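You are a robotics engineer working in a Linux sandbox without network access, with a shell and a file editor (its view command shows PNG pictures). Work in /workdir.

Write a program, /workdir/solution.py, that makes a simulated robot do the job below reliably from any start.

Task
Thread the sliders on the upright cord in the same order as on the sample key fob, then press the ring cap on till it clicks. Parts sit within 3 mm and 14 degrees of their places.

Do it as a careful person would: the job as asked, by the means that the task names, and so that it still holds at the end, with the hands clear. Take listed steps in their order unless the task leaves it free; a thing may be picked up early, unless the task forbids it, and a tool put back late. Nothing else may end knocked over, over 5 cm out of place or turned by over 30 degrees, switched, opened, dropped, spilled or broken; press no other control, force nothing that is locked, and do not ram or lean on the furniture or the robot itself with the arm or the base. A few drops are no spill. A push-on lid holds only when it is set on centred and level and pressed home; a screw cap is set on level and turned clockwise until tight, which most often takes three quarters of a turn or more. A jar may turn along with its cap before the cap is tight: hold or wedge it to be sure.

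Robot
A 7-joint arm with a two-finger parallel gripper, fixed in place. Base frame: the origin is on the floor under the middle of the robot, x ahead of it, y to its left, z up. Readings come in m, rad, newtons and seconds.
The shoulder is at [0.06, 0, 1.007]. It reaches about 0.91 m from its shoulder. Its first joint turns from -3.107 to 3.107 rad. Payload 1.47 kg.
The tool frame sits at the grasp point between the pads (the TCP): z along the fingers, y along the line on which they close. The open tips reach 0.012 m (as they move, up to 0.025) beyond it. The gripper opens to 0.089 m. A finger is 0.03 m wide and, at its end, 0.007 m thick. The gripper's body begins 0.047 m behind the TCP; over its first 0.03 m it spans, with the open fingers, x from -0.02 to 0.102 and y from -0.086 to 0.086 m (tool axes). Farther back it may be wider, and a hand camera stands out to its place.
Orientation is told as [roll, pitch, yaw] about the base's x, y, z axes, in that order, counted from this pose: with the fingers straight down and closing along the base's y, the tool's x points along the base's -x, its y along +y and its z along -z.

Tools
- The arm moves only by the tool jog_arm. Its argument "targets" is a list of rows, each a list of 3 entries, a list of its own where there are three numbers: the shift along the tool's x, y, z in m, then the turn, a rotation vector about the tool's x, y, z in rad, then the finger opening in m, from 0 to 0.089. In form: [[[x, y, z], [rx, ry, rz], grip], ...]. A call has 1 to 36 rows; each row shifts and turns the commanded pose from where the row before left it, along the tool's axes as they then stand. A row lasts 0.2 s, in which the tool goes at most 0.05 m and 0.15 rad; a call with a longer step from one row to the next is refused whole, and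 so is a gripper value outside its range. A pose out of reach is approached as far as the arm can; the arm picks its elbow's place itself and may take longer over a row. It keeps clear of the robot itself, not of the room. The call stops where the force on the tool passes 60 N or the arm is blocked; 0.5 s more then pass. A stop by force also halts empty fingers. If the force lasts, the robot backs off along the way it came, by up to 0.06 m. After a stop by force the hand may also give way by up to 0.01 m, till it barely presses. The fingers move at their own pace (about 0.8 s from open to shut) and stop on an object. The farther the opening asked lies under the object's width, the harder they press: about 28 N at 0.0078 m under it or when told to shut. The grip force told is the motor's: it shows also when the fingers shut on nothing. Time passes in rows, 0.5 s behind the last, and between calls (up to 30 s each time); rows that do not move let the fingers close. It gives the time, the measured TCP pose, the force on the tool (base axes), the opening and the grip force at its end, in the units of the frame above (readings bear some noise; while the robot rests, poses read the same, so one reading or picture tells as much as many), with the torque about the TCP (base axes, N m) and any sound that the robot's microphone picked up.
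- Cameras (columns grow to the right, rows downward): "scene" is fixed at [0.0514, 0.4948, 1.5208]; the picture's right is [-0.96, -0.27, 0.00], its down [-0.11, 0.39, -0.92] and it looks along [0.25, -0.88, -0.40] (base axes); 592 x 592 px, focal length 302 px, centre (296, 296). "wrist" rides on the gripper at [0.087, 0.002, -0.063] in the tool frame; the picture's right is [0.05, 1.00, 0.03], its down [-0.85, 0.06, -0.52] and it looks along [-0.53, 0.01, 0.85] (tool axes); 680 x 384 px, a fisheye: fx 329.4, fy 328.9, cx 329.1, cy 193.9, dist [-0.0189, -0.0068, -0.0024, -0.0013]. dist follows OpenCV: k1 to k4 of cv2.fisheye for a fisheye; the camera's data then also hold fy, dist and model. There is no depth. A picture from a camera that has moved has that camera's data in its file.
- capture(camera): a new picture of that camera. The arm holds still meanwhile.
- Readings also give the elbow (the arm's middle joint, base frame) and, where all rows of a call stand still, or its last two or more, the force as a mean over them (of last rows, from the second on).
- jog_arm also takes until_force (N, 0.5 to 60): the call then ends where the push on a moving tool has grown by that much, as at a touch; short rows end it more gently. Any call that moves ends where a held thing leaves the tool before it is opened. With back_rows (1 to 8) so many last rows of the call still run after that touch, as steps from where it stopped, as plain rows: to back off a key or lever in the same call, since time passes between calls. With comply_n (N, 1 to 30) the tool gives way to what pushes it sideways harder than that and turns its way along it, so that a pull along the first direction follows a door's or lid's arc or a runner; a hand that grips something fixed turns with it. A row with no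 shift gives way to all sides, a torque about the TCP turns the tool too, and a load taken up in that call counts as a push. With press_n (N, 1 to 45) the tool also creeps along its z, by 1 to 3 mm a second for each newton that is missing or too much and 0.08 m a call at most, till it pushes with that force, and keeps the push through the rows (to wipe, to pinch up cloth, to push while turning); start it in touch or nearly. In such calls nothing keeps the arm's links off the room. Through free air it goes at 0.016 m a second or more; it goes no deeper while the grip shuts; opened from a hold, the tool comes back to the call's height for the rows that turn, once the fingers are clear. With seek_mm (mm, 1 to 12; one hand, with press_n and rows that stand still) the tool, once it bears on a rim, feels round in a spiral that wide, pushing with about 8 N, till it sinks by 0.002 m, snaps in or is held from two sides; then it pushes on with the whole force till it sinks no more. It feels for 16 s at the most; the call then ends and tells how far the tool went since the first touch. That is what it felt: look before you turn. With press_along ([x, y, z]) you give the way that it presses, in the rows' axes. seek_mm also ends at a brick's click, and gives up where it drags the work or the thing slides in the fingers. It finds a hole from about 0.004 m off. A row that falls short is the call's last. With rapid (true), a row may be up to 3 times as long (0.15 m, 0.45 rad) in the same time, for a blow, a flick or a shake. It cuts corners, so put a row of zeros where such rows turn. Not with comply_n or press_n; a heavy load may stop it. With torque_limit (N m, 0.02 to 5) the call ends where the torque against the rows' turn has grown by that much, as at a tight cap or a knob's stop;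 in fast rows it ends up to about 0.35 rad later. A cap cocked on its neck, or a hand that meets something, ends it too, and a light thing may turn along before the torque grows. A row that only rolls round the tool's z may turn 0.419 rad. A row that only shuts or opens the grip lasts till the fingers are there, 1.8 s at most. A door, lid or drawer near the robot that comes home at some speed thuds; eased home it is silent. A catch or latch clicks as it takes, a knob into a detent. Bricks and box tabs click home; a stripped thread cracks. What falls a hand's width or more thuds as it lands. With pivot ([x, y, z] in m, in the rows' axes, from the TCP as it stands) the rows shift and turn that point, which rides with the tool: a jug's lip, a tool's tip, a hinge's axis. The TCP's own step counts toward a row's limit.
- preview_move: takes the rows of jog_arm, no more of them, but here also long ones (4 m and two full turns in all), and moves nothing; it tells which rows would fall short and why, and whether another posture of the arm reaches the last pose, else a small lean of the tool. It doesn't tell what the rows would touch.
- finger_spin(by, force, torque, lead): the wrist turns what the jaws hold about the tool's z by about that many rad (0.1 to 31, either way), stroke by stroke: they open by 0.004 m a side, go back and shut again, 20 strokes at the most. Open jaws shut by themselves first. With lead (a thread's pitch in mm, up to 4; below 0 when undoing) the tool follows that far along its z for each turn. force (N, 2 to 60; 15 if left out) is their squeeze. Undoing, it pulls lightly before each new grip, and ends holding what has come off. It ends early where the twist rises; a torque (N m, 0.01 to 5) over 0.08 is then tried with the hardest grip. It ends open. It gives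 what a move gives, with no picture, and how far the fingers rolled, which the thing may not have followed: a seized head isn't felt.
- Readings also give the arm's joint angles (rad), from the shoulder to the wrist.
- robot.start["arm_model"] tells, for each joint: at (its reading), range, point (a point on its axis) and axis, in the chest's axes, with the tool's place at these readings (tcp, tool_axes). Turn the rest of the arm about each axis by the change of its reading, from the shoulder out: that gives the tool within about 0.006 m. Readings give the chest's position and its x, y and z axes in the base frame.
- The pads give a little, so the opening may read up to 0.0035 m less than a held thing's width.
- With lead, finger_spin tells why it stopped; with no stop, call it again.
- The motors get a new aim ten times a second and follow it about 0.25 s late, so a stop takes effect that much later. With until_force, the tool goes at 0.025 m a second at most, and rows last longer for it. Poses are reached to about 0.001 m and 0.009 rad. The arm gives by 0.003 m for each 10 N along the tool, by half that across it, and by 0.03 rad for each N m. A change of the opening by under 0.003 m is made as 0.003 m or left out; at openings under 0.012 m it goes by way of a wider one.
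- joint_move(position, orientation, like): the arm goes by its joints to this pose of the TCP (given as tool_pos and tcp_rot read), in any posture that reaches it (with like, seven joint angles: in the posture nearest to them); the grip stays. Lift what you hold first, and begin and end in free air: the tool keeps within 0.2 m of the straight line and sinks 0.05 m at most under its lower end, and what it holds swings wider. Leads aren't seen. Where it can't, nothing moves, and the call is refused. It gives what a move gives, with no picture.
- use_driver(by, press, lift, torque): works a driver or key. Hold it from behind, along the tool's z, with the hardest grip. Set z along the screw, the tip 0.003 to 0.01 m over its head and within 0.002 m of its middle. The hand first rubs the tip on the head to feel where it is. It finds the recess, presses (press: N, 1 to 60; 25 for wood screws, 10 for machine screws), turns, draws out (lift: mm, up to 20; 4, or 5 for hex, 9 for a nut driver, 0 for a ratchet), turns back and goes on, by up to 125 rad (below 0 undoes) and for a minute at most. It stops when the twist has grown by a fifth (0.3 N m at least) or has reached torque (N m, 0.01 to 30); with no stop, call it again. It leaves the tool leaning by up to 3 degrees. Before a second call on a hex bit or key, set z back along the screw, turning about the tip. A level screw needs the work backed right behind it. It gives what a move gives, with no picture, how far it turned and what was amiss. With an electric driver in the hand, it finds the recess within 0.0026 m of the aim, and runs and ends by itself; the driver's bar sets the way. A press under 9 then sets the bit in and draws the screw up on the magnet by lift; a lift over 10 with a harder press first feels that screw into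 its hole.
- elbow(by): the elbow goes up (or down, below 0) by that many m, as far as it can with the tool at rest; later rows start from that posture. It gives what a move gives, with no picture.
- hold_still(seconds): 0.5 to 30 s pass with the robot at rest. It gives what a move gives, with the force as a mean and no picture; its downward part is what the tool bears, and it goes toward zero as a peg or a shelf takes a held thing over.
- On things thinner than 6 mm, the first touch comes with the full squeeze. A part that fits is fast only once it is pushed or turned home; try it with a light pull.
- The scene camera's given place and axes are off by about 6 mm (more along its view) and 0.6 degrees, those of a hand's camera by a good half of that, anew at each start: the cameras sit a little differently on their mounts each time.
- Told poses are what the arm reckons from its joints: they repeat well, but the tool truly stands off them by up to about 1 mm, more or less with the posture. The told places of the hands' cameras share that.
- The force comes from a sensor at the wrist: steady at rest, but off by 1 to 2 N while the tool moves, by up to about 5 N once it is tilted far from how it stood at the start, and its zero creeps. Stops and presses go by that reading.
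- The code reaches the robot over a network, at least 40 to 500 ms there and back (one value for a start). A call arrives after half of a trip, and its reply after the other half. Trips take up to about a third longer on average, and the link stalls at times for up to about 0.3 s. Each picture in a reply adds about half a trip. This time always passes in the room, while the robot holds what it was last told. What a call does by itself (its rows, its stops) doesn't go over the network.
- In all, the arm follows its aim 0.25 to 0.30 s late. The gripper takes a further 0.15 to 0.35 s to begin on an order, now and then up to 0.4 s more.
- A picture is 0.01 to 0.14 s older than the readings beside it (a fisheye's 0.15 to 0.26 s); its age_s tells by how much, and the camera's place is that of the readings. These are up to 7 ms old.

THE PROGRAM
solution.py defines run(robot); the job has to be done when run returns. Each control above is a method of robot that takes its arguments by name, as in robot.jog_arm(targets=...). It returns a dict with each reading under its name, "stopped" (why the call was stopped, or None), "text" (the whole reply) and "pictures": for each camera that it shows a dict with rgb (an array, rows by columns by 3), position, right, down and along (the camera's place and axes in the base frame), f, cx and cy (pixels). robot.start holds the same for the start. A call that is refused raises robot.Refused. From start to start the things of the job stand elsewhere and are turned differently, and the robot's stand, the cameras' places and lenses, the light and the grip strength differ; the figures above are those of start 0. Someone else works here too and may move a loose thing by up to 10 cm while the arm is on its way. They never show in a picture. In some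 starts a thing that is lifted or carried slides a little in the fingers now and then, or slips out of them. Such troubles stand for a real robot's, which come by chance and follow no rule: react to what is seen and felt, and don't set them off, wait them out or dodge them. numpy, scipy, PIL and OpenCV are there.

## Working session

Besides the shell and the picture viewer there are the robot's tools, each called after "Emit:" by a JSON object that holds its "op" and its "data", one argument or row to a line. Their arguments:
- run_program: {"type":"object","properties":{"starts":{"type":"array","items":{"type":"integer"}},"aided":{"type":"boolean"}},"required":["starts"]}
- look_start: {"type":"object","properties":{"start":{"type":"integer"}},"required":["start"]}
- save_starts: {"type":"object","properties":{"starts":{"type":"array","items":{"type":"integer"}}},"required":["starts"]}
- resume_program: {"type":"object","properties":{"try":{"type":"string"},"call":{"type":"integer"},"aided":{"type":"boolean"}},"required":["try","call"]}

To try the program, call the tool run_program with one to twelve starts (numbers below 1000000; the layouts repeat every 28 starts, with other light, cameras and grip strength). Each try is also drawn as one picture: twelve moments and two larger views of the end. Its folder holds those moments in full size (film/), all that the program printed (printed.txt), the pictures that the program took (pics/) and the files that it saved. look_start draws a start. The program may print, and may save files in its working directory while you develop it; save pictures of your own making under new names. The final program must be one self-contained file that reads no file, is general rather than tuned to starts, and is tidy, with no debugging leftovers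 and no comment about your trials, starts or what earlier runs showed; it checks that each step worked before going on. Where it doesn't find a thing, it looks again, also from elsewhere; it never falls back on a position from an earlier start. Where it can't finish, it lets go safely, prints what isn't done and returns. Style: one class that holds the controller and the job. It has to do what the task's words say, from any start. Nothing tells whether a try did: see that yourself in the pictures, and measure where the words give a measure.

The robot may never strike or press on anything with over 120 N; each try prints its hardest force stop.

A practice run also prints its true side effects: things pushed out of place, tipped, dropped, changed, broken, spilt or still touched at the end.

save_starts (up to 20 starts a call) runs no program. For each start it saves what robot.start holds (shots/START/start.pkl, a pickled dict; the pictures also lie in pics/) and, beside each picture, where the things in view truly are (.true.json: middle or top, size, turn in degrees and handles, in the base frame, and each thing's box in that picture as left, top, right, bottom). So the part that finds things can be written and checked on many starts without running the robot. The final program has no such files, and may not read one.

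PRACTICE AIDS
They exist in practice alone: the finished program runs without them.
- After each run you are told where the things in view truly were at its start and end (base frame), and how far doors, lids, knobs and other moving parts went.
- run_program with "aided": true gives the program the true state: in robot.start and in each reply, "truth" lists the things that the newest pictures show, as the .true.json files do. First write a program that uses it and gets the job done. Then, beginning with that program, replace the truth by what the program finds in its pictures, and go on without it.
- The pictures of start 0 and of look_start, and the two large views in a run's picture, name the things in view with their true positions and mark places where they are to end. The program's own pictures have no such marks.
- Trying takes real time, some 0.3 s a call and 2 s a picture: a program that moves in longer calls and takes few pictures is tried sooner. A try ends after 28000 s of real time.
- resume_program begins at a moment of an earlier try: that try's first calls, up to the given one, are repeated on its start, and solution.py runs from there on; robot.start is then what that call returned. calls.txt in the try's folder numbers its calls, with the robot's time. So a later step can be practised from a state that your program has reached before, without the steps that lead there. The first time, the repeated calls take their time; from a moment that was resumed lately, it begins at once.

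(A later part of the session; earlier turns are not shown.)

```bash
cd /workdir && wc -l src/*.py && cat src/e_const.py src/g_ctrl.py
```

```text
  162 src/a_geom.py
   59 src/b_bench.py
  130 src/c_cord.py
  121 src/d_parts.py
   17 src/e_const.py
  136 src/e_read.py
   88 src/f_arm.py
  152 src/g_ctrl.py
  185 src/h_survey.py
   89 src/i_plan.py
  217 src/j_work.py
 1356 total


LOOK_LEAN = -0.35
STAND_HEIGHT = 0.024
RIM_HEIGHT = 0.0118
FELT_HEIGHT = 0.005
CORD_FREE = 0.099
CORD_VIEWS = [(side * swing, lean, (ahead, side * aside, up)) for side in (1, -1)
              for swing, lean, ahead, aside, up in [(0.0, -0.5, 0.02, 0.075, 0.04), (0.3, -0.15, 0.0, 0.0, 0.03),
                                                    (1.0, -0.5, 0.02, -0.075, 0.04), (1.57, 0.0, 0.04, 0.0, 0.03),
                                                    (1.57, 0.0, 0.0, 0.0, 0.03), (2.2, 0.5, -0.01, 0.0, 0.035)]]
CAP_SOCKET = 0.0125
COLUMN_STEP = 0.0004
SLIDERS = ("silver", "copper", *CERAMICS)
FELT_COLOUR = np.array([0.37, 0.38, 0.39])
FINGERTIP = 0.025
PAD_HALF = 0.015

# ---------------------------------------------------------------- controller and job

WIDE_OPEN = 0.089
REACH_MARGIN = 0.012


class FobThreader:
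    def __init__(self, robot):
        self.robot = robot
        self.arm = make_arm(robot.start)
        self.note(robot.start)
        self.aim_pos, self.aim_axes = self.pos, self.axes
        self.grip = min(self.width, WIDE_OPEN)
        view = make_view(robot.start["pictures"]["wrist"])
        self.eye = (view.pos - self.pos) @ self.axes
        self.mount_error = np.zeros(6)
        self.safe_z = self.pos[2]
        self.fixtures = []
        self.cord = None
        self.scale = 1.0
        self.threaded = []
        self.overviews = []
        self.clutter = np.zeros((0, 3))
        self.sample = None
        self.held = None
        self.failed_grasps = []
        self.clicked = False

    # ------------------------------------------------------------ moving and looking

    def note(self, reply):
        self.reply = reply
        self.pos = np.array(reply["tool_pos"])
        self.axes = Rotation.from_euler("xyz", reply["tcp_rot"]).as_matrix() @ FINGERS_DOWN
        self.force = np.array(reply.get("mean force", reply["force"]))
        self.width = reply["gripper_width"]
        self.heard = " ".join(line for line in reply.get("text", "").splitlines() if line.startswith("heard"))
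        if reply.get("stopped") or "heard" in reply.get("text", ""): print("   !", reply["t"], reply["stopped"], [l for l in reply["text"].splitlines() if "heard" in l], self.force, self.width)  #DBG

    def follow(self, poses, grip=None, step=0.04, rest=2, **options):
        """Goes through the poses on straight lines; tells whether it did so without a stop."""
        self.grip = self.grip if grip is None else float(np.clip(grip, 0, WIDE_OPEN))
        rows = []
        for pos, axes in poses:
            shift, swing = pos - self.aim_pos, turn_of(self.aim_axes.T @ axes)
            count = max(1, int(np.ceil(max(np.linalg.norm(shift) / step, np.linalg.norm(swing) / 0.145))))
            rows += [[(shift @ self.aim_axes @ turn(swing * i / count) / count).tolist(),
                      (swing / count).tolist(), self.grip] for i in range(count)]
            self.aim_pos, self.aim_axes = pos, axes
        rows += [[[0, 0, 0], [0, 0, 0], self.grip]] * rest
        for first in range(0, len(rows), 36):
            self.note(self.robot.jog_arm(targets=rows[first:first + 36], **options))
            if self.reply["stopped"]:
                self.aim_pos, self.aim_axes = self.pos, self.axes
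                return False
        return True

    def move(self, pos=None, axes=None, **options):
        return self.follow([(self.aim_pos if pos is None else pos,
                             self.aim_axes if axes is None else axes)], **options)

    def feel(self, shift, force, step):
        """Shifts the tool straight until it meets that force; tells whether it went all the way."""
        start, axes, way = self.aim_pos, self.aim_axes, unit(shift)
        if self.move(start + shift, step=step, rest=0, until_force=force):
            return True
        self.aim_pos, self.aim_axes = start + way * ((self.pos - start) @ way), axes
        return False

    def touch_down(self, depth):
        """Lowers the tool till it bears lightly on something; tells whether it does."""
        if self.feel(-depth * UP, 2.5, MM):
            return False
        self.move(self.aim_pos + 0.002 * UP)
        resting = self.force[2]
        for _ in range(16):
            self.move(self.aim_pos - MM * UP)
            if self.force[2] > resting + 1.5:
                return True
        return False

    def settle(self, point, goal, tolerance):
        """Eases a point of the tool down to the goal until it reads as over it."""
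        for attempt in range(9):
            run_up = 0.004 * UP + 0.002 * heading(2.0 * attempt) * (attempt > 1)
            self.move(goal + run_up - self.aim_axes @ point, rest=0)
            self.follow([(goal + rise * UP - self.aim_axes @ point, self.aim_axes) for rise in (0.003, 0)], step=0.0015)
            miss = at_height(self.pos + self.axes @ point - goal, 0)
            print("   settle", np.round(miss[:2] * 1e3, 2))  #DBG
            if np.linalg.norm(miss) < tolerance * (1 + attempt / 12):
                break
            self.aim_pos = self.aim_pos + miss * (1.0 if np.linalg.norm(miss) > MM else 0.5)

    def within_reach(self, pos, axes):
        """The place itself, or the nearest one toward the robot that the arm reaches."""
        inward = heading(bearing(self.arm.shoulder - pos))
        for pull in np.arange(0, 0.5, 0.002):
            if spare_reach(self.arm, pos + pull * inward, axes) >= REACH_MARGIN:
                break
        return pos + pull * inward

    def overhead(self, pos, axes):
        return self.within_reach(at_height(pos, max(pos[2], self.safe_z)), axes)

    def rise(self):
        if self.aim_pos[2] < self.safe_z - MM:
            self.move(self.overhead(self.aim_pos, self.aim_axes))

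    def travel(self, pos, axes, grip=None):
        """Goes to a pose over everything on the bench, turning the way that the wrist allows."""
        pos = self.within_reach(pos, axes)
        start, end = self.overhead(self.aim_pos, self.aim_axes), self.overhead(pos, axes)
        spin = bearing(axes[:, 1]) - bearing(self.aim_axes[:, 1])
        unwind = self.reply["joint angles"][6] - wrist_twist(self.arm, end, axes)
        unwind += bearing(end - self.arm.shoulder) - bearing(start - self.arm.shoulder)
        spin = unwind + wrap(spin - unwind)
        tilt = turn_of(self.aim_axes.T @ turn(-spin * UP) @ axes)
        count = int(max(np.hypot(spin, np.linalg.norm(tilt)) / 0.13, np.linalg.norm(end - start) / 0.035))
        poses = []
        for share in np.linspace(0, 1, count + 2):
            between = turn(share * spin * UP) @ self.aim_axes @ turn(share * tilt)
            poses.append((self.within_reach(start + share * (end - start), between), between))
        if not self.follow(poses, grip, rest=0):
            raise RuntimeError("the arm was stopped on its way")
        self.raise_elbow()
        if not self.move(pos, step=0.03):
            raise RuntimeError("the arm was stopped on its way down")

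    def raise_elbow(self):
        joints = posture(self.arm, self.aim_pos, self.aim_axes)
        if joints is None or np.abs(joints - self.reply["joint angles"]).max() < 0.5:
            return
        angles = Rotation.from_matrix(self.aim_axes @ FINGERS_DOWN).as_euler("xyz")
        print("   raise elbow", self.reply["joint angles"], np.round(joints, 2))  #DBG
        try:
            self.note(self.robot.joint_move(position=self.aim_pos.tolist(),
                                            orientation=angles.tolist(), like=joints.tolist()))
        except self.robot.Refused:
            print("   refused")  #DBG
            self.note(self.robot.elbow(by=0.1))

    def look(self):
        view = make_view(self.robot.capture(camera="wrist")["pictures"]["wrist"])
        view.tool_pos, view.tool_axes, view.width = self.pos, self.axes, self.width
        return remount(view, self.mount_error)

    def look_down(self, spot, height):
        """A picture from straight above a spot, with the fingers on its far side."""
        axes = tool_axes(bearing(self.arm.shoulder - spot), LOOK_LEAN)
        self.travel(spot + height * UP - axes @ self.eye, axes)
        return self.look()
```

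```bash
cd /workdir && cat src/h_survey.py src/i_plan.py
```

```text
    # ------------------------------------------------------------ finding the fixtures

    def sweep(self):
        """Spots on the bench in front of the robot, beginning near the hand."""
        azimuth = bearing(self.pos - self.arm.shoulder)
        return [at_height(self.arm.shoulder + 0.58 * heading(azimuth + swing), self.bench_z)
                for swing in (0.0, -0.4, 0.4, -0.8, 0.8, -1.2, 1.2) if abs(azimuth + swing) < 1.4]

    def find_bench(self):
        self.travel(self.pos, tool_axes(bearing(self.arm.shoulder - self.pos), LOOK_LEAN), grip=0.02)
        self.bench_z = self.safe_z
        for spot in self.sweep():
            side = 0.045 * np.cross(UP, heading(bearing(spot - self.arm.shoulder)))
            views = [self.look_down(place, 0.09) for place in (spot - side, spot + side)]
            z, _ = bench_height(*views, self.safe_z - np.arange(0.15, 0.6, 0.015))
            z, match = bench_height(*views, z + np.arange(-0.014, 0.015, 0.002))
            self.fixtures = [thing for view in views for thing in find_fixtures(view, z)]
            print("bench", z, match, show(self.fixtures))  #DBG
            if match > 0.4 and any(thing.kind == "tray" for thing in self.fixtures):
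                self.bench_z, self.safe_z = z, z + 0.21
                return
        raise RuntimeError("no bench with trays was found")

    def survey(self, spot, height=0.33):
        """Looks down on a spot; what shows there replaces what was known of it."""
        view = self.look_down(at_height(spot, self.bench_z), height)
        self.overviews.append(view)
        fresh = find_fixtures(view, self.bench_z)
        print("survey", np.round(spot, 3), show(fresh))  #DBG
        self.fixtures = [thing for thing in self.fixtures if level_gap(thing.pos, view.pos) > 0.08] + fresh
        return view

    def known(self, kind):
        """The fixtures of a kind seen so far, each as its steepest view showed it."""
        best = []
        for thing in sorted(self.fixtures, key=lambda thing: thing.slant - thing.whole):
            if thing.kind == kind and all(level_gap(thing.pos, other.pos) > 0.08 for other in best):
                best.append(thing)
        return best

    def candidates(self, kind, top, doubt, lookouts):
        """Yields likely fixtures as seen from straight above, and looks round for more."""
        tried = []
        for lookout in [None, *lookouts]:
            if lookout is not None:
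                self.survey(lookout)
            while True:
                fresh = [thing for thing in self.known(kind) if doubt(thing) < 1
                         and all(level_gap(thing.pos, place) > 0.06 for place in tried)]
                if not fresh:
                    break
                tried.append(min(fresh, key=doubt).pos)
                view = self.survey(tried[-1])
                for thing in find_fixtures(view, self.bench_z + top, 0.2, MM):
                    if thing.kind == kind and level_gap(thing.pos, tried[-1]) < 0.06:
                        tried.append(thing.pos)
                        yield thing
                        break

    def front_yaw(self, thing):
        """The bearing of that long side of an oblong thing which faces the robot."""
        toward = bearing(self.arm.shoulder - thing.pos)
        return toward + wrap(thing.yaw + np.pi / 2 - toward, np.pi)

    def find_cord(self):
        def doubt(stand):
            gaps = sorted(level_gap(stand.pos, tray.pos) for tray in self.known("tray")) + [1.0, 1.0]
            return (gaps[0] + min(gaps[1], 0.3)) / 0.62

        for stand in self.candidates("stand", STAND_HEIGHT, doubt, self.sweep()):
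            if self.measure_cord(stand):
                return
        raise RuntimeError("the upright cord was not found")

    def measure_cord(self, stand):
        """Fits the cord to views from all round; the first time, the camera's mount too."""
        self.robot.tag("cord", stand)
        yaw = bearing(self.arm.shoulder - stand.pos)
        first = self.cord is None
        guess = Record(pos=at_height(stand.pos, self.bench_z + CORD_HEIGHT * self.scale),
                       axes=turn(UP * (self.front_yaw(stand) + np.pi / 2)), scale=self.scale)
        length = min(0.05, self.bare_length() - 0.003)
        self.travel(guess.pos + 0.07 * UP + 0.07 * heading(yaw + np.pi / 2), tool_axes(yaw, -0.3), grip=WIDE_OPEN)
        views = [self.look()]
        print("first sight", spot_cord(views[0], guess, length, 40)[1])  #DBG
        if spot_cord(views[0], guess, length, 40)[1] < 0.4:
            return False
        for swing, lean, offset in CORD_VIEWS:
            axes = tool_axes(yaw + swing, lean)
            self.move(self.within_reach(guess.pos + turn(UP * (yaw + swing)) @ offset, axes), axes)
            views.append(self.look())
        leeway = [0.02, 0.02, 0.02, 0.02, 0.02, 0.1, 0.08] if first else [0.02, 0.02, MM, 0, 0, 0.2, 0]
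        cord, error = fit_cord(views, guess, length, leeway, self.mount_error, first, 60)
        print("cord", cord and (np.round(cord.pos, 4), np.round(cord.axes[:, 2], 3), cord.scale, cord.miss), np.round(error * 1e3, 1))  #DBG
        if cord is None:
            return False
        self.robot.tag("cal", cord, error)
        self.cord, self.stand, self.mount_error, self.scale = cord, stand, error, cord.scale
        if first:
            self.overviews = [remount(view, error) for view in self.overviews + views]
            self.bench_z, self.safe_z = cord.pos[2] - CORD_HEIGHT * cord.scale, cord.pos[2] + 0.07
        return True

    def along_row(self, *distances):
        return [self.cord.pos + distance * self.cord.axes[:, 0] for distance in distances]

    def find_trays(self):
        doubt = lambda tray: level_gap(tray.pos, self.cord.pos) / 0.36
        self.trays = list(islice(self.candidates("tray", RIM_HEIGHT, doubt, self.along_row(0.2, -0.2, 0.0)), 2))
        if not self.trays:
            raise RuntimeError("no tray was found beside the cord")
        self.trays.sort(key=lambda tray: -tray.size[0])
        for tray in self.trays:
            self.scan(tray)

    def floor_z(self):
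        return self.bench_z + FELT_HEIGHT * self.scale

    def scan(self, tray):
        """Sees afresh where a tray stands and what lies in it."""
        self.robot.tag("scan", tray)
        for height in (0.225, 0.33, 0.225):
            axes = tool_axes(self.front_yaw(tray), LOOK_LEAN)
            eye = at_height(tray.pos, self.bench_z + height) - 0.012 * heading(self.front_yaw(tray))
            self.travel(eye - axes @ self.eye, axes)
            view = self.look()
            seen = [thing for thing in find_fixtures(view, self.bench_z + RIM_HEIGHT * self.scale, 0.24, MM)
                    if thing.kind == "tray" and level_gap(thing.pos, tray.pos) < 0.13
                    and np.abs(thing.size - tray.size).max() < 0.008]
            moved = level_gap(seen[0].pos, tray.pos) if seen else np.inf
            if seen:
                tray.pos, tray.yaw = seen[0].pos, seen[0].yaw
            if moved < 0.015 and height < 0.3:
                break
        tray.parts = find_parts(view, tray, self.floor_z(), self.scale)
        print("scan", round(moved, 4), [(p.kind, round(getattr(p, "was", p).score, 2)) for p in tray.parts])  #DBG

    def touch_felt(self):
        """Feels for a tray's floor, whose depth under the cord's tip also tells the things' size."""
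        for spot in islice(self.free_spots(self.trays[0]), 3):
            axes = tool_axes(bearing(self.arm.shoulder - spot))
            pos = spot + (FINGERTIP + 0.008) * UP
            if not self.reaches(pos, axes) or min(clearance(self.obstacles(), pos, axes, 0.004)) < 0.004:
                continue
            self.travel(pos + 0.025 * UP, axes, grip=0.004)
            if self.feel(-0.025 * UP, 4, 0.004) and self.touch_down(0.018):
                floor = self.pos[2] - FINGERTIP
                print("felt", round((floor - self.floor_z()) * 1e3, 1), self.force, floor)  #DBG
                if abs(floor - self.floor_z()) < 0.006:
                    by_touch = (self.cord.pos[2] - floor) / (CORD_HEIGHT - FELT_HEIGHT)
                    self.scale = self.cord.scale = (self.scale + by_touch) / 2
                    self.bench_z = floor - FELT_HEIGHT * self.scale
                    return

    def look_at_column(self, foot, swing):
        """A level-ish view of a cord, from the robot's side but swung round it."""
        yaw = bearing(foot - self.arm.shoulder) + swing
        axes = tool_axes(yaw, 0.55)
        eye = at_height(foot - 0.15 * heading(yaw), self.bench_z + 0.135)
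        self.travel(eye - axes @ self.eye, axes, grip=WIDE_OPEN)
        return column_shares(self.look(), at_height(foot, self.bench_z), self.scale)

    def read_sample(self):
        """The sample's sliders from the bottom up; also notes which way its crystals face."""
        def doubt(block):
            in_tray = any(inset(tray, block.pos) > -0.02 for tray in self.trays)
            return level_gap(block.pos, self.cord.pos) / 0.62 + in_tray

        side = np.sign((self.trays[-1].pos - self.cord.pos) @ self.cord.axes[:, 0])
        for spread in (0.25, 0.1, 0.35):
            for block in self.candidates("sample", 0.02, doubt, self.along_row(0.36 * side, 0.5 * side, -0.4 * side)):
                self.robot.tag("sample", block)
                swing = wrap(bearing(self.cord.axes[:, 1]) - bearing(block.pos - self.arm.shoulder))
                swing = np.copysign(max(abs(swing), 0.35 + spread), swing)
                views = [self.look_at_column(block.pos, swing + way * spread) for way in (-1, 1)]
                shares = {kind: (views[0][kind] + views[1][kind]) / 2 for kind in views[0]}
                stack = read_column(shares)
                print("sample", [(k, round(float(shares[k][r].mean()), 2)) for k, r in stack])  #DBG
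                if all(shares[kind][rows].mean() > 0.5 for kind, rows in stack):
                    self.sample = block
                    self.crystals_front = all(shares["crystals"][rows].mean() > 0.2
                                              for kind, rows in stack if kind == "copper")
                    return [kind for kind, _ in stack]
        raise RuntimeError("the sample key fob could not be read")

    # ------------------------------------------------------------ choosing a grasp

    def find_clutter(self):
        """Notes what stands up behind the trays, where the hand's body passes."""
        along, behind, rise = np.meshgrid(np.arange(-0.4, 0.4, 0.004), np.arange(0.04, 0.24, 0.004), [0.05, 0.065])
        points = at_height(self.cord.pos, self.bench_z) + np.stack([along, behind, rise], -1).reshape(-1, 3) @ self.cord.axes.T
        points = points[np.all([inset(tray, points) < -0.025 for tray in self.trays], axis=0)]
        points = tall_clutter(self.overviews, points)
        self.clutter = np.vstack([points, points + 0.018 * UP])
        self.robot.tag("clutter", self.clutter)

    def obstacles(self, but=None):
        """Points on everything that the hand has to miss, but for the part at that place."""
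        points = [self.clutter]
        for block, middle, height in [(self.stand, self.cord, 0.13), (self.sample, self.sample, 0.143)]:
            if block is not None:
                points += [fence(block, block.size, [self.bench_z + STAND_HEIGHT]),
                           post(at_height(middle.pos, self.bench_z), 0.02, height * self.scale)]
        for tray in self.trays:
            rim = self.bench_z + RIM_HEIGHT * self.scale
            points += [fence(tray, tray.size, [rim - 0.004, rim]), fence(tray, tray.size + 0.013, [rim])]
            for part in tray.parts:
                if but is None or level_gap(part.pos, but) > 0.007:
                    points.append(post(part.pos, 0.028, 0.015) if part.kind is None
                                  else placed(part, part_solid(part.kind)[::2]))
                    if part.kind == "cap":
                        points.append(post(part.pos, 0.011, CAP_HEIGHT * self.scale))
        return np.vstack(points)

    def free_spots(self, tray):
        """Spots of bare felt, the roomiest and nearest first."""
        rated = []
        for spot in level_grid(at_height(tray.pos, self.floor_z()), 0.084, 0.012).reshape(-1, 3):
            room = min([inset(tray, spot)] + [level_gap(spot, part.pos) - 0.01 for part in tray.parts])
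            if room > 0.018:
                rated.append((0.1 * level_gap(spot, self.arm.shoulder) - min(room, 0.032), spot))
        return [spot for _, spot in sorted(rated, key=lambda pair: pair[0])]

    def reaches(self, pos, axes):
        return spare_reach(self.arm, pos, axes) >= REACH_MARGIN and posture(self.arm, pos, axes) is not None

    def grasps(self, part):
        """The ways to take an upright part by its sides, the best first."""
        size = SIZES[part.kind] * self.scale
        points = self.obstacles(part.pos)
        points = points[np.linalg.norm(points - part.pos, axis=1) < 0.22]
        found = []
        for quarter, lean, slide, gap, play in product(range(4), (0.0, -0.15, -0.3, -0.45, 0.2),
                                                       (0.0, -0.005, 0.005, -0.009, 0.009),
                                                       (0.0015, 0.004, 0.008), (0.009, 0.005)):
            axes = tool_axes(bearing(part.axes[:, 0]) + quarter * np.pi / 2, lean)
            rise = gap + PAD_HALF * abs(np.sin(lean)) - slide * np.sin(lean)
            cover, width = size[2] - rise, size[1 - quarter % 2]
            pos = part.pos + rise * UP - axes @ [slide, 0, FINGERTIP]
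            if cover < 0.002 or spare_reach(self.arm, pos, axes) < REACH_MARGIN:
                continue
            pads, body = clearance(points, pos, axes, width + play)
            cost = (0.6 * (quarter % 2) + abs(lean) + 60 * abs(slide) + (play < 0.006) * 0.3
                    + 300 * max(0, 0.008 - cover) + 30 * gap + 500 * max(0, 0.003 - pads)
                    + 100 * max(0, 0.02 - body) + 2 * max(0, abs(wrist_twist(self.arm, pos, axes)) - 2.2))
            cost += sum(1.5 for other in self.failed_grasps
                        if level_gap(other.pos, pos) < 0.012 and other.axes[:, 1] @ axes[:, 1] > 0.9)
            if pads > -0.001 and body > -0.004:
                found.append(Record(pos=pos, axes=axes, width=width, opening=width + play, cost=cost,
                                    firm=cover > 0.004 and pads > 0.001 and body > 0.003,
                                    hold=(part.pos - pos) @ axes, part_axes=axes.T @ part.axes, kind=part.kind))
        return sorted(found, key=lambda grasp: grasp.cost + 2 * (not grasp.firm))

    def threading_axes(self, grasp):
        """Tool axes that bring a part so held over the cord the right way round, or None."""
        flips = [0.0, np.pi] if grasp.kind != "copper" else [0.0 if self.crystals_front else np.pi]
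        options = [turn(UP * (bearing(self.cord.axes[:, 0]) + flip)) @ grasp.part_axes.T for flip in flips]
        for axes in sorted(options, key=lambda axes: abs(wrist_twist(self.arm, self.cord.pos, axes))):
            if self.reaches(self.cord.pos + 0.012 * UP - axes @ grasp.hold, axes):
                return axes
        return None

    def direct_grasp(self, part):
        """The best firm grasp with which the part can also be threaded, or None."""
        return next((grasp for grasp in self.grasps(part) if grasp.firm
                     and self.threading_axes(grasp) is not None and self.reaches(grasp.pos, grasp.axes)), None)

    def any_grasp(self, part):
        grasp = self.direct_grasp(part) or next(
            (grasp for grasp in self.grasps(part) if self.reaches(grasp.pos, grasp.axes)), None)
        if grasp is None:
            raise RuntimeError(f"the {part.kind} part lies where the fingers cannot take it")
        return grasp
```

```bash
cd /workdir && cat src/j_work.py; cat dev/rec.py; cat dev/build.sh dev/ed.py dev/sum.sh dev/o.sh
```

```text
    # ------------------------------------------------------------ picking

    def locate(self, kind):
        """A part of this kind, just seen standing in a tray."""
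        for tray in sorted(self.trays, key=lambda tray: all(part.kind != kind for part in tray.parts)):
            self.scan(tray)
            parts = [part for part in tray.parts if part.kind == kind]
            if parts:
                return min(parts, key=lambda part: getattr(self.direct_grasp(part), "cost", np.inf))
        raise RuntimeError(f"no {kind} part was found")

    def crystal_side(self, part):
        """The level direction in which a copper slider's crystals face."""
        toward = bearing(self.arm.shoulder - part.pos)
        axes = tool_axes(toward + wrap(bearing(part.axes[:, 0]) - toward, np.pi), LOOK_LEAN)
        evidence = 0.0
        self.robot.tag("crystals", part)
        for side in (-1, 1):
            self.travel(at_height(part.pos + 0.11 * side * part.axes[:, 1] - axes @ self.eye, self.safe_z), axes)
            view = self.look()
            slant = max(0.0, side * unit(view.pos - part.pos) @ part.axes[:, 1])
            evidence += side * slant ** 2 * np.log(sparkle(view, spot_part(view, part, [0.0], 2), side) / 0.9)
            print("   sparkle", side, round(slant, 2), sparkle(view, spot_part(view, part, [0.0], 2), side))  #DBG
        return np.copysign(1, evidence) * part.axes[:, 1]

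    def look_closely(self, part, grasp):
        """The part as seen from straight above, with the hand turned as for the grasp."""
        axes = tool_axes(bearing(grasp.axes[:, 1]) - np.pi / 2, LOOK_LEAN)
        for height in np.arange(0.16, 0.25, 0.01):
            pos = self.within_reach(part.pos + height * UP - axes @ self.eye, axes)
            if min(clearance(self.obstacles(), pos, axes, grasp.opening)) > 0.012:
                break
        self.robot.tag("close", part, grasp)
        self.travel(pos, axes, grip=grasp.opening)
        view = self.look()
        felt = np.median(colours(view, project(view, part.pos + loop(0.034, 0.034, 0.0))), axis=0)
        seen = identify(view, part.pos + 0.011 * UP, part.pos[2], self.scale, felt / FELT_COLOUR)
        print("   close", round(height, 2), seen.kind, round(seen.score, 2), seen.second, np.round((seen.pos - part.pos) * 1e3, 1), round(np.degrees(wrap(bearing(seen.axes[:, 0]) - bearing(part.axes[:, 0]), np.pi))))  #DBG
        if seen.kind != part.kind or seen.score < 0.18:
            raise RuntimeError(f"the {part.kind} part is not where it was seen")
        return seen if seen.axes[:, 0] @ part.axes[:, 0] > 0 else nudged(seen, swing=np.pi * UP)

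    def pick(self, part):
        if part.kind == "copper" and self.crystal_side(part) @ part.axes[:, 1] > 0:
            part = nudged(part, swing=np.pi * UP)
        part = self.look_closely(part, self.any_grasp(part))
        grasp = self.any_grasp(part)
        print("   grasp", grasp.firm, round(grasp.cost, 2), "lean", round(float(-np.arcsin(grasp.axes[2, 0])), 2), "w", round(grasp.width, 4), round(grasp.opening, 4), np.round(grasp.hold, 4), "twist", round(wrist_twist(self.arm, grasp.pos, grasp.axes), 2))  #DBG
        if grasp.axes[:, 1] @ self.aim_axes[:, 1] > 0.9:
            self.move(grasp.pos + 0.04 * UP, grasp.axes, grip=grasp.opening, step=0.02, rest=0)
        else:
            self.travel(grasp.pos + 0.04 * UP, grasp.axes, grip=grasp.opening)
        self.settle(grasp.hold, part.pos + 0.028 * UP, 0.0008)
        resting = self.force[2]
        if not self.feel(-0.026 * UP, 3.5, 0.003):
            self.failed_grasps.append(grasp)
            raise RuntimeError("a finger met something beside the part")
        self.move(self.aim_pos - (self.pos - grasp.pos)[2] * UP, step=MM)
        for _ in range(4):
            if self.force[2] > resting + 1.3:
                print("   back off", self.force)  #DBG
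                self.move(self.aim_pos + 0.0008 * UP)
        self.move(grip=0.0)
        print("   shut", self.width, np.round((part.pos - self.pos) @ self.axes - grasp.hold, 4), self.force)  #DBG
        if abs(self.width - grasp.width) > 0.002:
            self.move(grip=grasp.opening)
            raise RuntimeError(f"the fingers did not close on the {part.kind} part")
        grasp.hold = (part.pos - self.pos) @ self.axes * [1, 0, 1]
        self.held = grasp
        self.robot.tag("held", part, grasp); self.look()  #DBG
        if not self.move(self.aim_pos + 0.035 * UP, step=0.01, rest=0):
            raise RuntimeError(f"the {part.kind} part was not lifted")

    def holding(self):
        return self.held is not None and self.width > 0.004

    def set_down(self):
        """Stands the held part on bare felt, turned so that it can be taken well."""
        grasp = self.held
        tray = min(self.trays, key=lambda tray: level_gap(tray.pos, self.arm.shoulder))
        self.scan(tray)
        points = self.obstacles()
        for spot, swing in product(self.free_spots(tray)[:12], (0.0, 0.8, -0.8, 1.6, -1.6, 2.3, -2.3)):
            spin = bearing(self.arm.shoulder - spot) + swing + np.pi / 2 - bearing(grasp.axes[:, 1])
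            axes = turn(UP * spin) @ grasp.axes
            pos = spot - axes @ grasp.hold
            part = Record(kind=grasp.kind, pos=spot, axes=axes @ grasp.part_axes, scale=self.scale)
            if (self.reaches(pos, axes) and min(clearance(points, pos, axes, grasp.opening)) > 0.003
                    and self.direct_grasp(part)):
                break
        else:
            raise RuntimeError("there is no room to set the part down")
        self.travel(pos + 0.025 * UP, axes)
        if not self.feel(-0.028 * UP, 2.5, 0.0015):
            self.move(self.aim_pos + 0.0005 * UP)
        self.let_go()

    def let_go(self):
        self.move(grip=self.width + 0.009)
        self.held = None

    def fetch(self, kind):
        """Takes a part of this kind so that it can be threaded, moving it first if need be."""
        for _ in range(3):
            self.pick(self.locate(kind))
            if self.held.firm and self.threading_axes(self.held) is not None:
                return
            self.set_down()
        raise RuntimeError(f"no grasp of the {kind} part reaches the cord")

    # ------------------------------------------------------------ threading

    def bare_length(self):
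        return (CORD_FREE - sum(SIZES[kind][2] for kind in self.threaded)) * self.scale

    def start_on_cord(self):
        """Brings the held part over the cord's tip and eases it on."""
        grasp, axes = self.held, self.threading_axes(self.held)
        ahead = heading(bearing(axes[:, 1]) - np.pi / 2)
        self.robot.tag("check", grasp, self.cord)
        self.travel(self.cord.pos + 0.015 * UP + 0.035 * ahead - axes @ grasp.hold, axes)
        cord, _ = fit_cord([self.look()], self.cord, 0.008, [0.002, 0.002, 0, 0, 0, 0, 0], self.mount_error, radius=14)
        if cord is None:
            raise RuntimeError("the cord's tip is not where it was")
        print("   cord now", np.round((cord.pos - self.cord.pos) @ self.cord.axes * 1e3, 2), "twist", round(self.reply["joint angles"][6], 2))  #DBG
        self.move(cord.pos + 0.012 * UP - axes @ grasp.hold, step=0.015, rest=0)
        self.settle(grasp.hold, cord.pos + 0.004 * UP, 0.00036)
        self.robot.tag("over", grasp, cord); self.look()  #DBG
        went = self.feel(-0.01 * UP, 2.5, 0.0007)
        print("   in", went, np.round((self.pos + self.axes @ grasp.hold - cord.pos) @ cord.axes * 1e3, 2), self.force)  #DBG
        self.robot.tag("in", grasp, cord); self.look()  #DBG
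        if not went:
            raise RuntimeError(f"the {grasp.kind} part caught on the cord's tip")

    def depth_on_cord(self):
        return (self.cord.pos - self.pos - self.axes @ self.held.hold)[2]

    def slide_down(self):
        self.feel((self.depth_on_cord() - min(self.held.hold[2] + 0.041, self.bare_length() - MM)) * UP, 5, 0.004)
        self.let_go()

    def push_down(self, force, stroke):
        """Pushes in small steps, keeping the tool from straying, up to that force or a click."""
        line, resting, start = self.pos, self.force[2], self.aim_pos
        for _ in range(int(stroke / 0.0015)):
            self.move(self.aim_pos - 0.0015 * UP + 0.7 * at_height(line - self.pos, 0), step=0.001)
            print("   push", self.force, np.round((self.pos - line) * 1e3, 1), self.heard)  #DBG
            self.clicked |= "snap" in self.heard or "click" in self.heard
            if self.clicked or self.force[2] - resting > force or self.reply["stopped"]:
                break
        self.move(at_height(start, self.pos[2] + MM), step=0.003)

    def press_cap(self):
        """Presses on the cap's ring with the shut fingertips."""
        top = self.cord.pos + (CAP_HEIGHT - CAP_SOCKET) * self.scale * UP
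        for lean in (0.0, -0.1, -0.2, -0.3):
            axes = tool_axes(bearing(-self.cord.axes[:, 1]), lean)
            if self.reaches(top + 0.02 * UP - FINGERTIP * axes[:, 2], axes):
                break
        self.travel(top + 0.025 * UP - FINGERTIP * axes[:, 2], axes, grip=0.0)
        self.settle(FINGERTIP * UP, top + 0.012 * UP, 0.0007)
        self.feel(-0.015 * UP, 3, 0.001)
        print("   touch ring", (self.pos + FINGERTIP * self.axes[:, 2] - top)[2])  #DBG
        self.push_down(48, 0.045)
        self.robot.tag("press"); self.look()  #DBG

    def is_seated(self, kind):
        self.robot.tag("stack", self.cord, self.bench_z, self.threaded + [kind])
        shares = self.look_at_column(self.cord.pos, np.copysign(0.7, self.reply["joint angles"][6]))
        row = column_rows(CORD_HEIGHT - self.bare_length() / self.scale)
        rows = slice(row + 7, row + column_rows(SIZES[kind][2]) - 5)
        print("   seated", kind, shares[kind if kind != "cap" else "white"][rows].mean(), shares["cord"][rows].mean(), shares["crystals"][rows].mean())  #DBG
        return shares["cord"][rows].mean() < 0.5

    def add(self, kind):
        for _ in range(5):
            print("ADD", kind, self.reply["t"])  #DBG
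            try:
                self.fetch(kind)
                self.start_on_cord()
                if kind == "cap":
                    self.push_down(5, 0.012)
                    self.let_go()
                    if not self.clicked:
                        self.press_cap()
                else:
                    self.slide_down()
            except RuntimeError as trouble:
                print(f"Trying again: {trouble}.")
                self.rise()
                if self.holding():
                    self.set_down()
                self.held = None
            if self.is_seated(kind):
                self.threaded.append(kind)
                return
        raise RuntimeError(f"the {kind} part could not be put on the cord")

    def job(self):
        self.find_bench()
        self.find_cord()
        top = self.cord.pos  #DBG
        axes = next(a for a in [tool_axes(bearing(-self.cord.axes[:, 1]), l) for l in (0, -.1, -.2, -.3)] if self.reaches(top + 0.02 * UP - FINGERTIP * a[:, 2], a))  #DBG
        self.travel(top + 0.012 * UP - FINGERTIP * axes[:, 2], axes, grip=0.0); self.touch_down(0.022)  #DBG
        print("tiptouch", round((self.pos + FINGERTIP * self.axes[:, 2] - top)[2] * 1e3, 1), round(axes[2, 0], 2))  #DBG
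        self.find_trays()
        self.touch_felt()
        order = self.read_sample()
        self.find_clutter()
        for kind in order + ["cap"]:
            self.add(kind)
        self.rise()


def run(robot):
    FobThreader(robot).job()


_run = run
def run(robot):
    import pickle, traceback, time
    log = [("start", {}, dict(robot.start))]
    class Rec:
        start = robot.start
        Refused = robot.Refused
        def tag(self, *a):
            log.append(("tag", a, None))
        def __getattr__(self, name):
            def call(**kw):
                try:
                    r = getattr(robot, name)(**kw)
                except robot.Refused as e:
                    log.append((name, kw, "REFUSED " + str(e))); raise
                log.append((name, kw, dict(r)))
                return r
            return call
    try:
        _run(Rec())
    except Exception:
        print(traceback.format_exc()); __import__("builtins").print(traceback.format_exc()[-300:])
    finally:
        pickle.dump(log, open("log.pkl", "wb"))
        open("out.txt", "w").write("".join(_out))
_out = []
def print(*a, **k):
    _out.append(" ".join(str(x) for x in a) + "\n")
def show(F): return ' | '.join('%s%s %.3f,%.3f %dx%d %.0f' % (f.kind[:3], '' if f.whole else '?', *f.pos[:2], *f.size * 1e3, np.degrees(f.yaw)) for f in F)
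cd /workdir; cat src/*.py dev/rec.py > solution.py; python3 -c "import solution"
def ed(f,*pairs):
    p='/workdir/src/'+f; s=open(p).read()
    for a,b in zip(pairs[::2],pairs[1::2]):
        if isinstance(a,tuple):
            i=s.index(a[0]); j=s.index(a[1],i+1) if a[1] else len(s); s=s[:i]+b+s[j:]
        else:
            assert s.count(a)>=1,(f,a); s=s.replace(a,b)
    open(p,'w').write(s)
for r in runs/$1*; do b=$(basename $r); echo "== $b settles $(grep -c settle $r/out.txt) $(grep -h '^felt' $r/out.txt | cut -c1-9)"; sh dev/o.sh $b 400 | grep 'Trying\|heard\|refused\|^ !\|Not done\|Done\|Error' | grep -v 'changed by as much.*\[\] ' | cut -c1-150 | uniq -c; done
# compact view of a run's log
sed 's/np.float[0-9]*//g; s/array//g; s/\(\.[0-9]\{4\}\)[0-9]*/\1/g; s/  */ /g; s/[(),'"'"']//g; s/\[ /[/g; s/ \]/]/g' runs/$1/out.txt | grep -v '^survey\|^bench\|^first\|raise elbow' | cut -c1-${2:-170}
```

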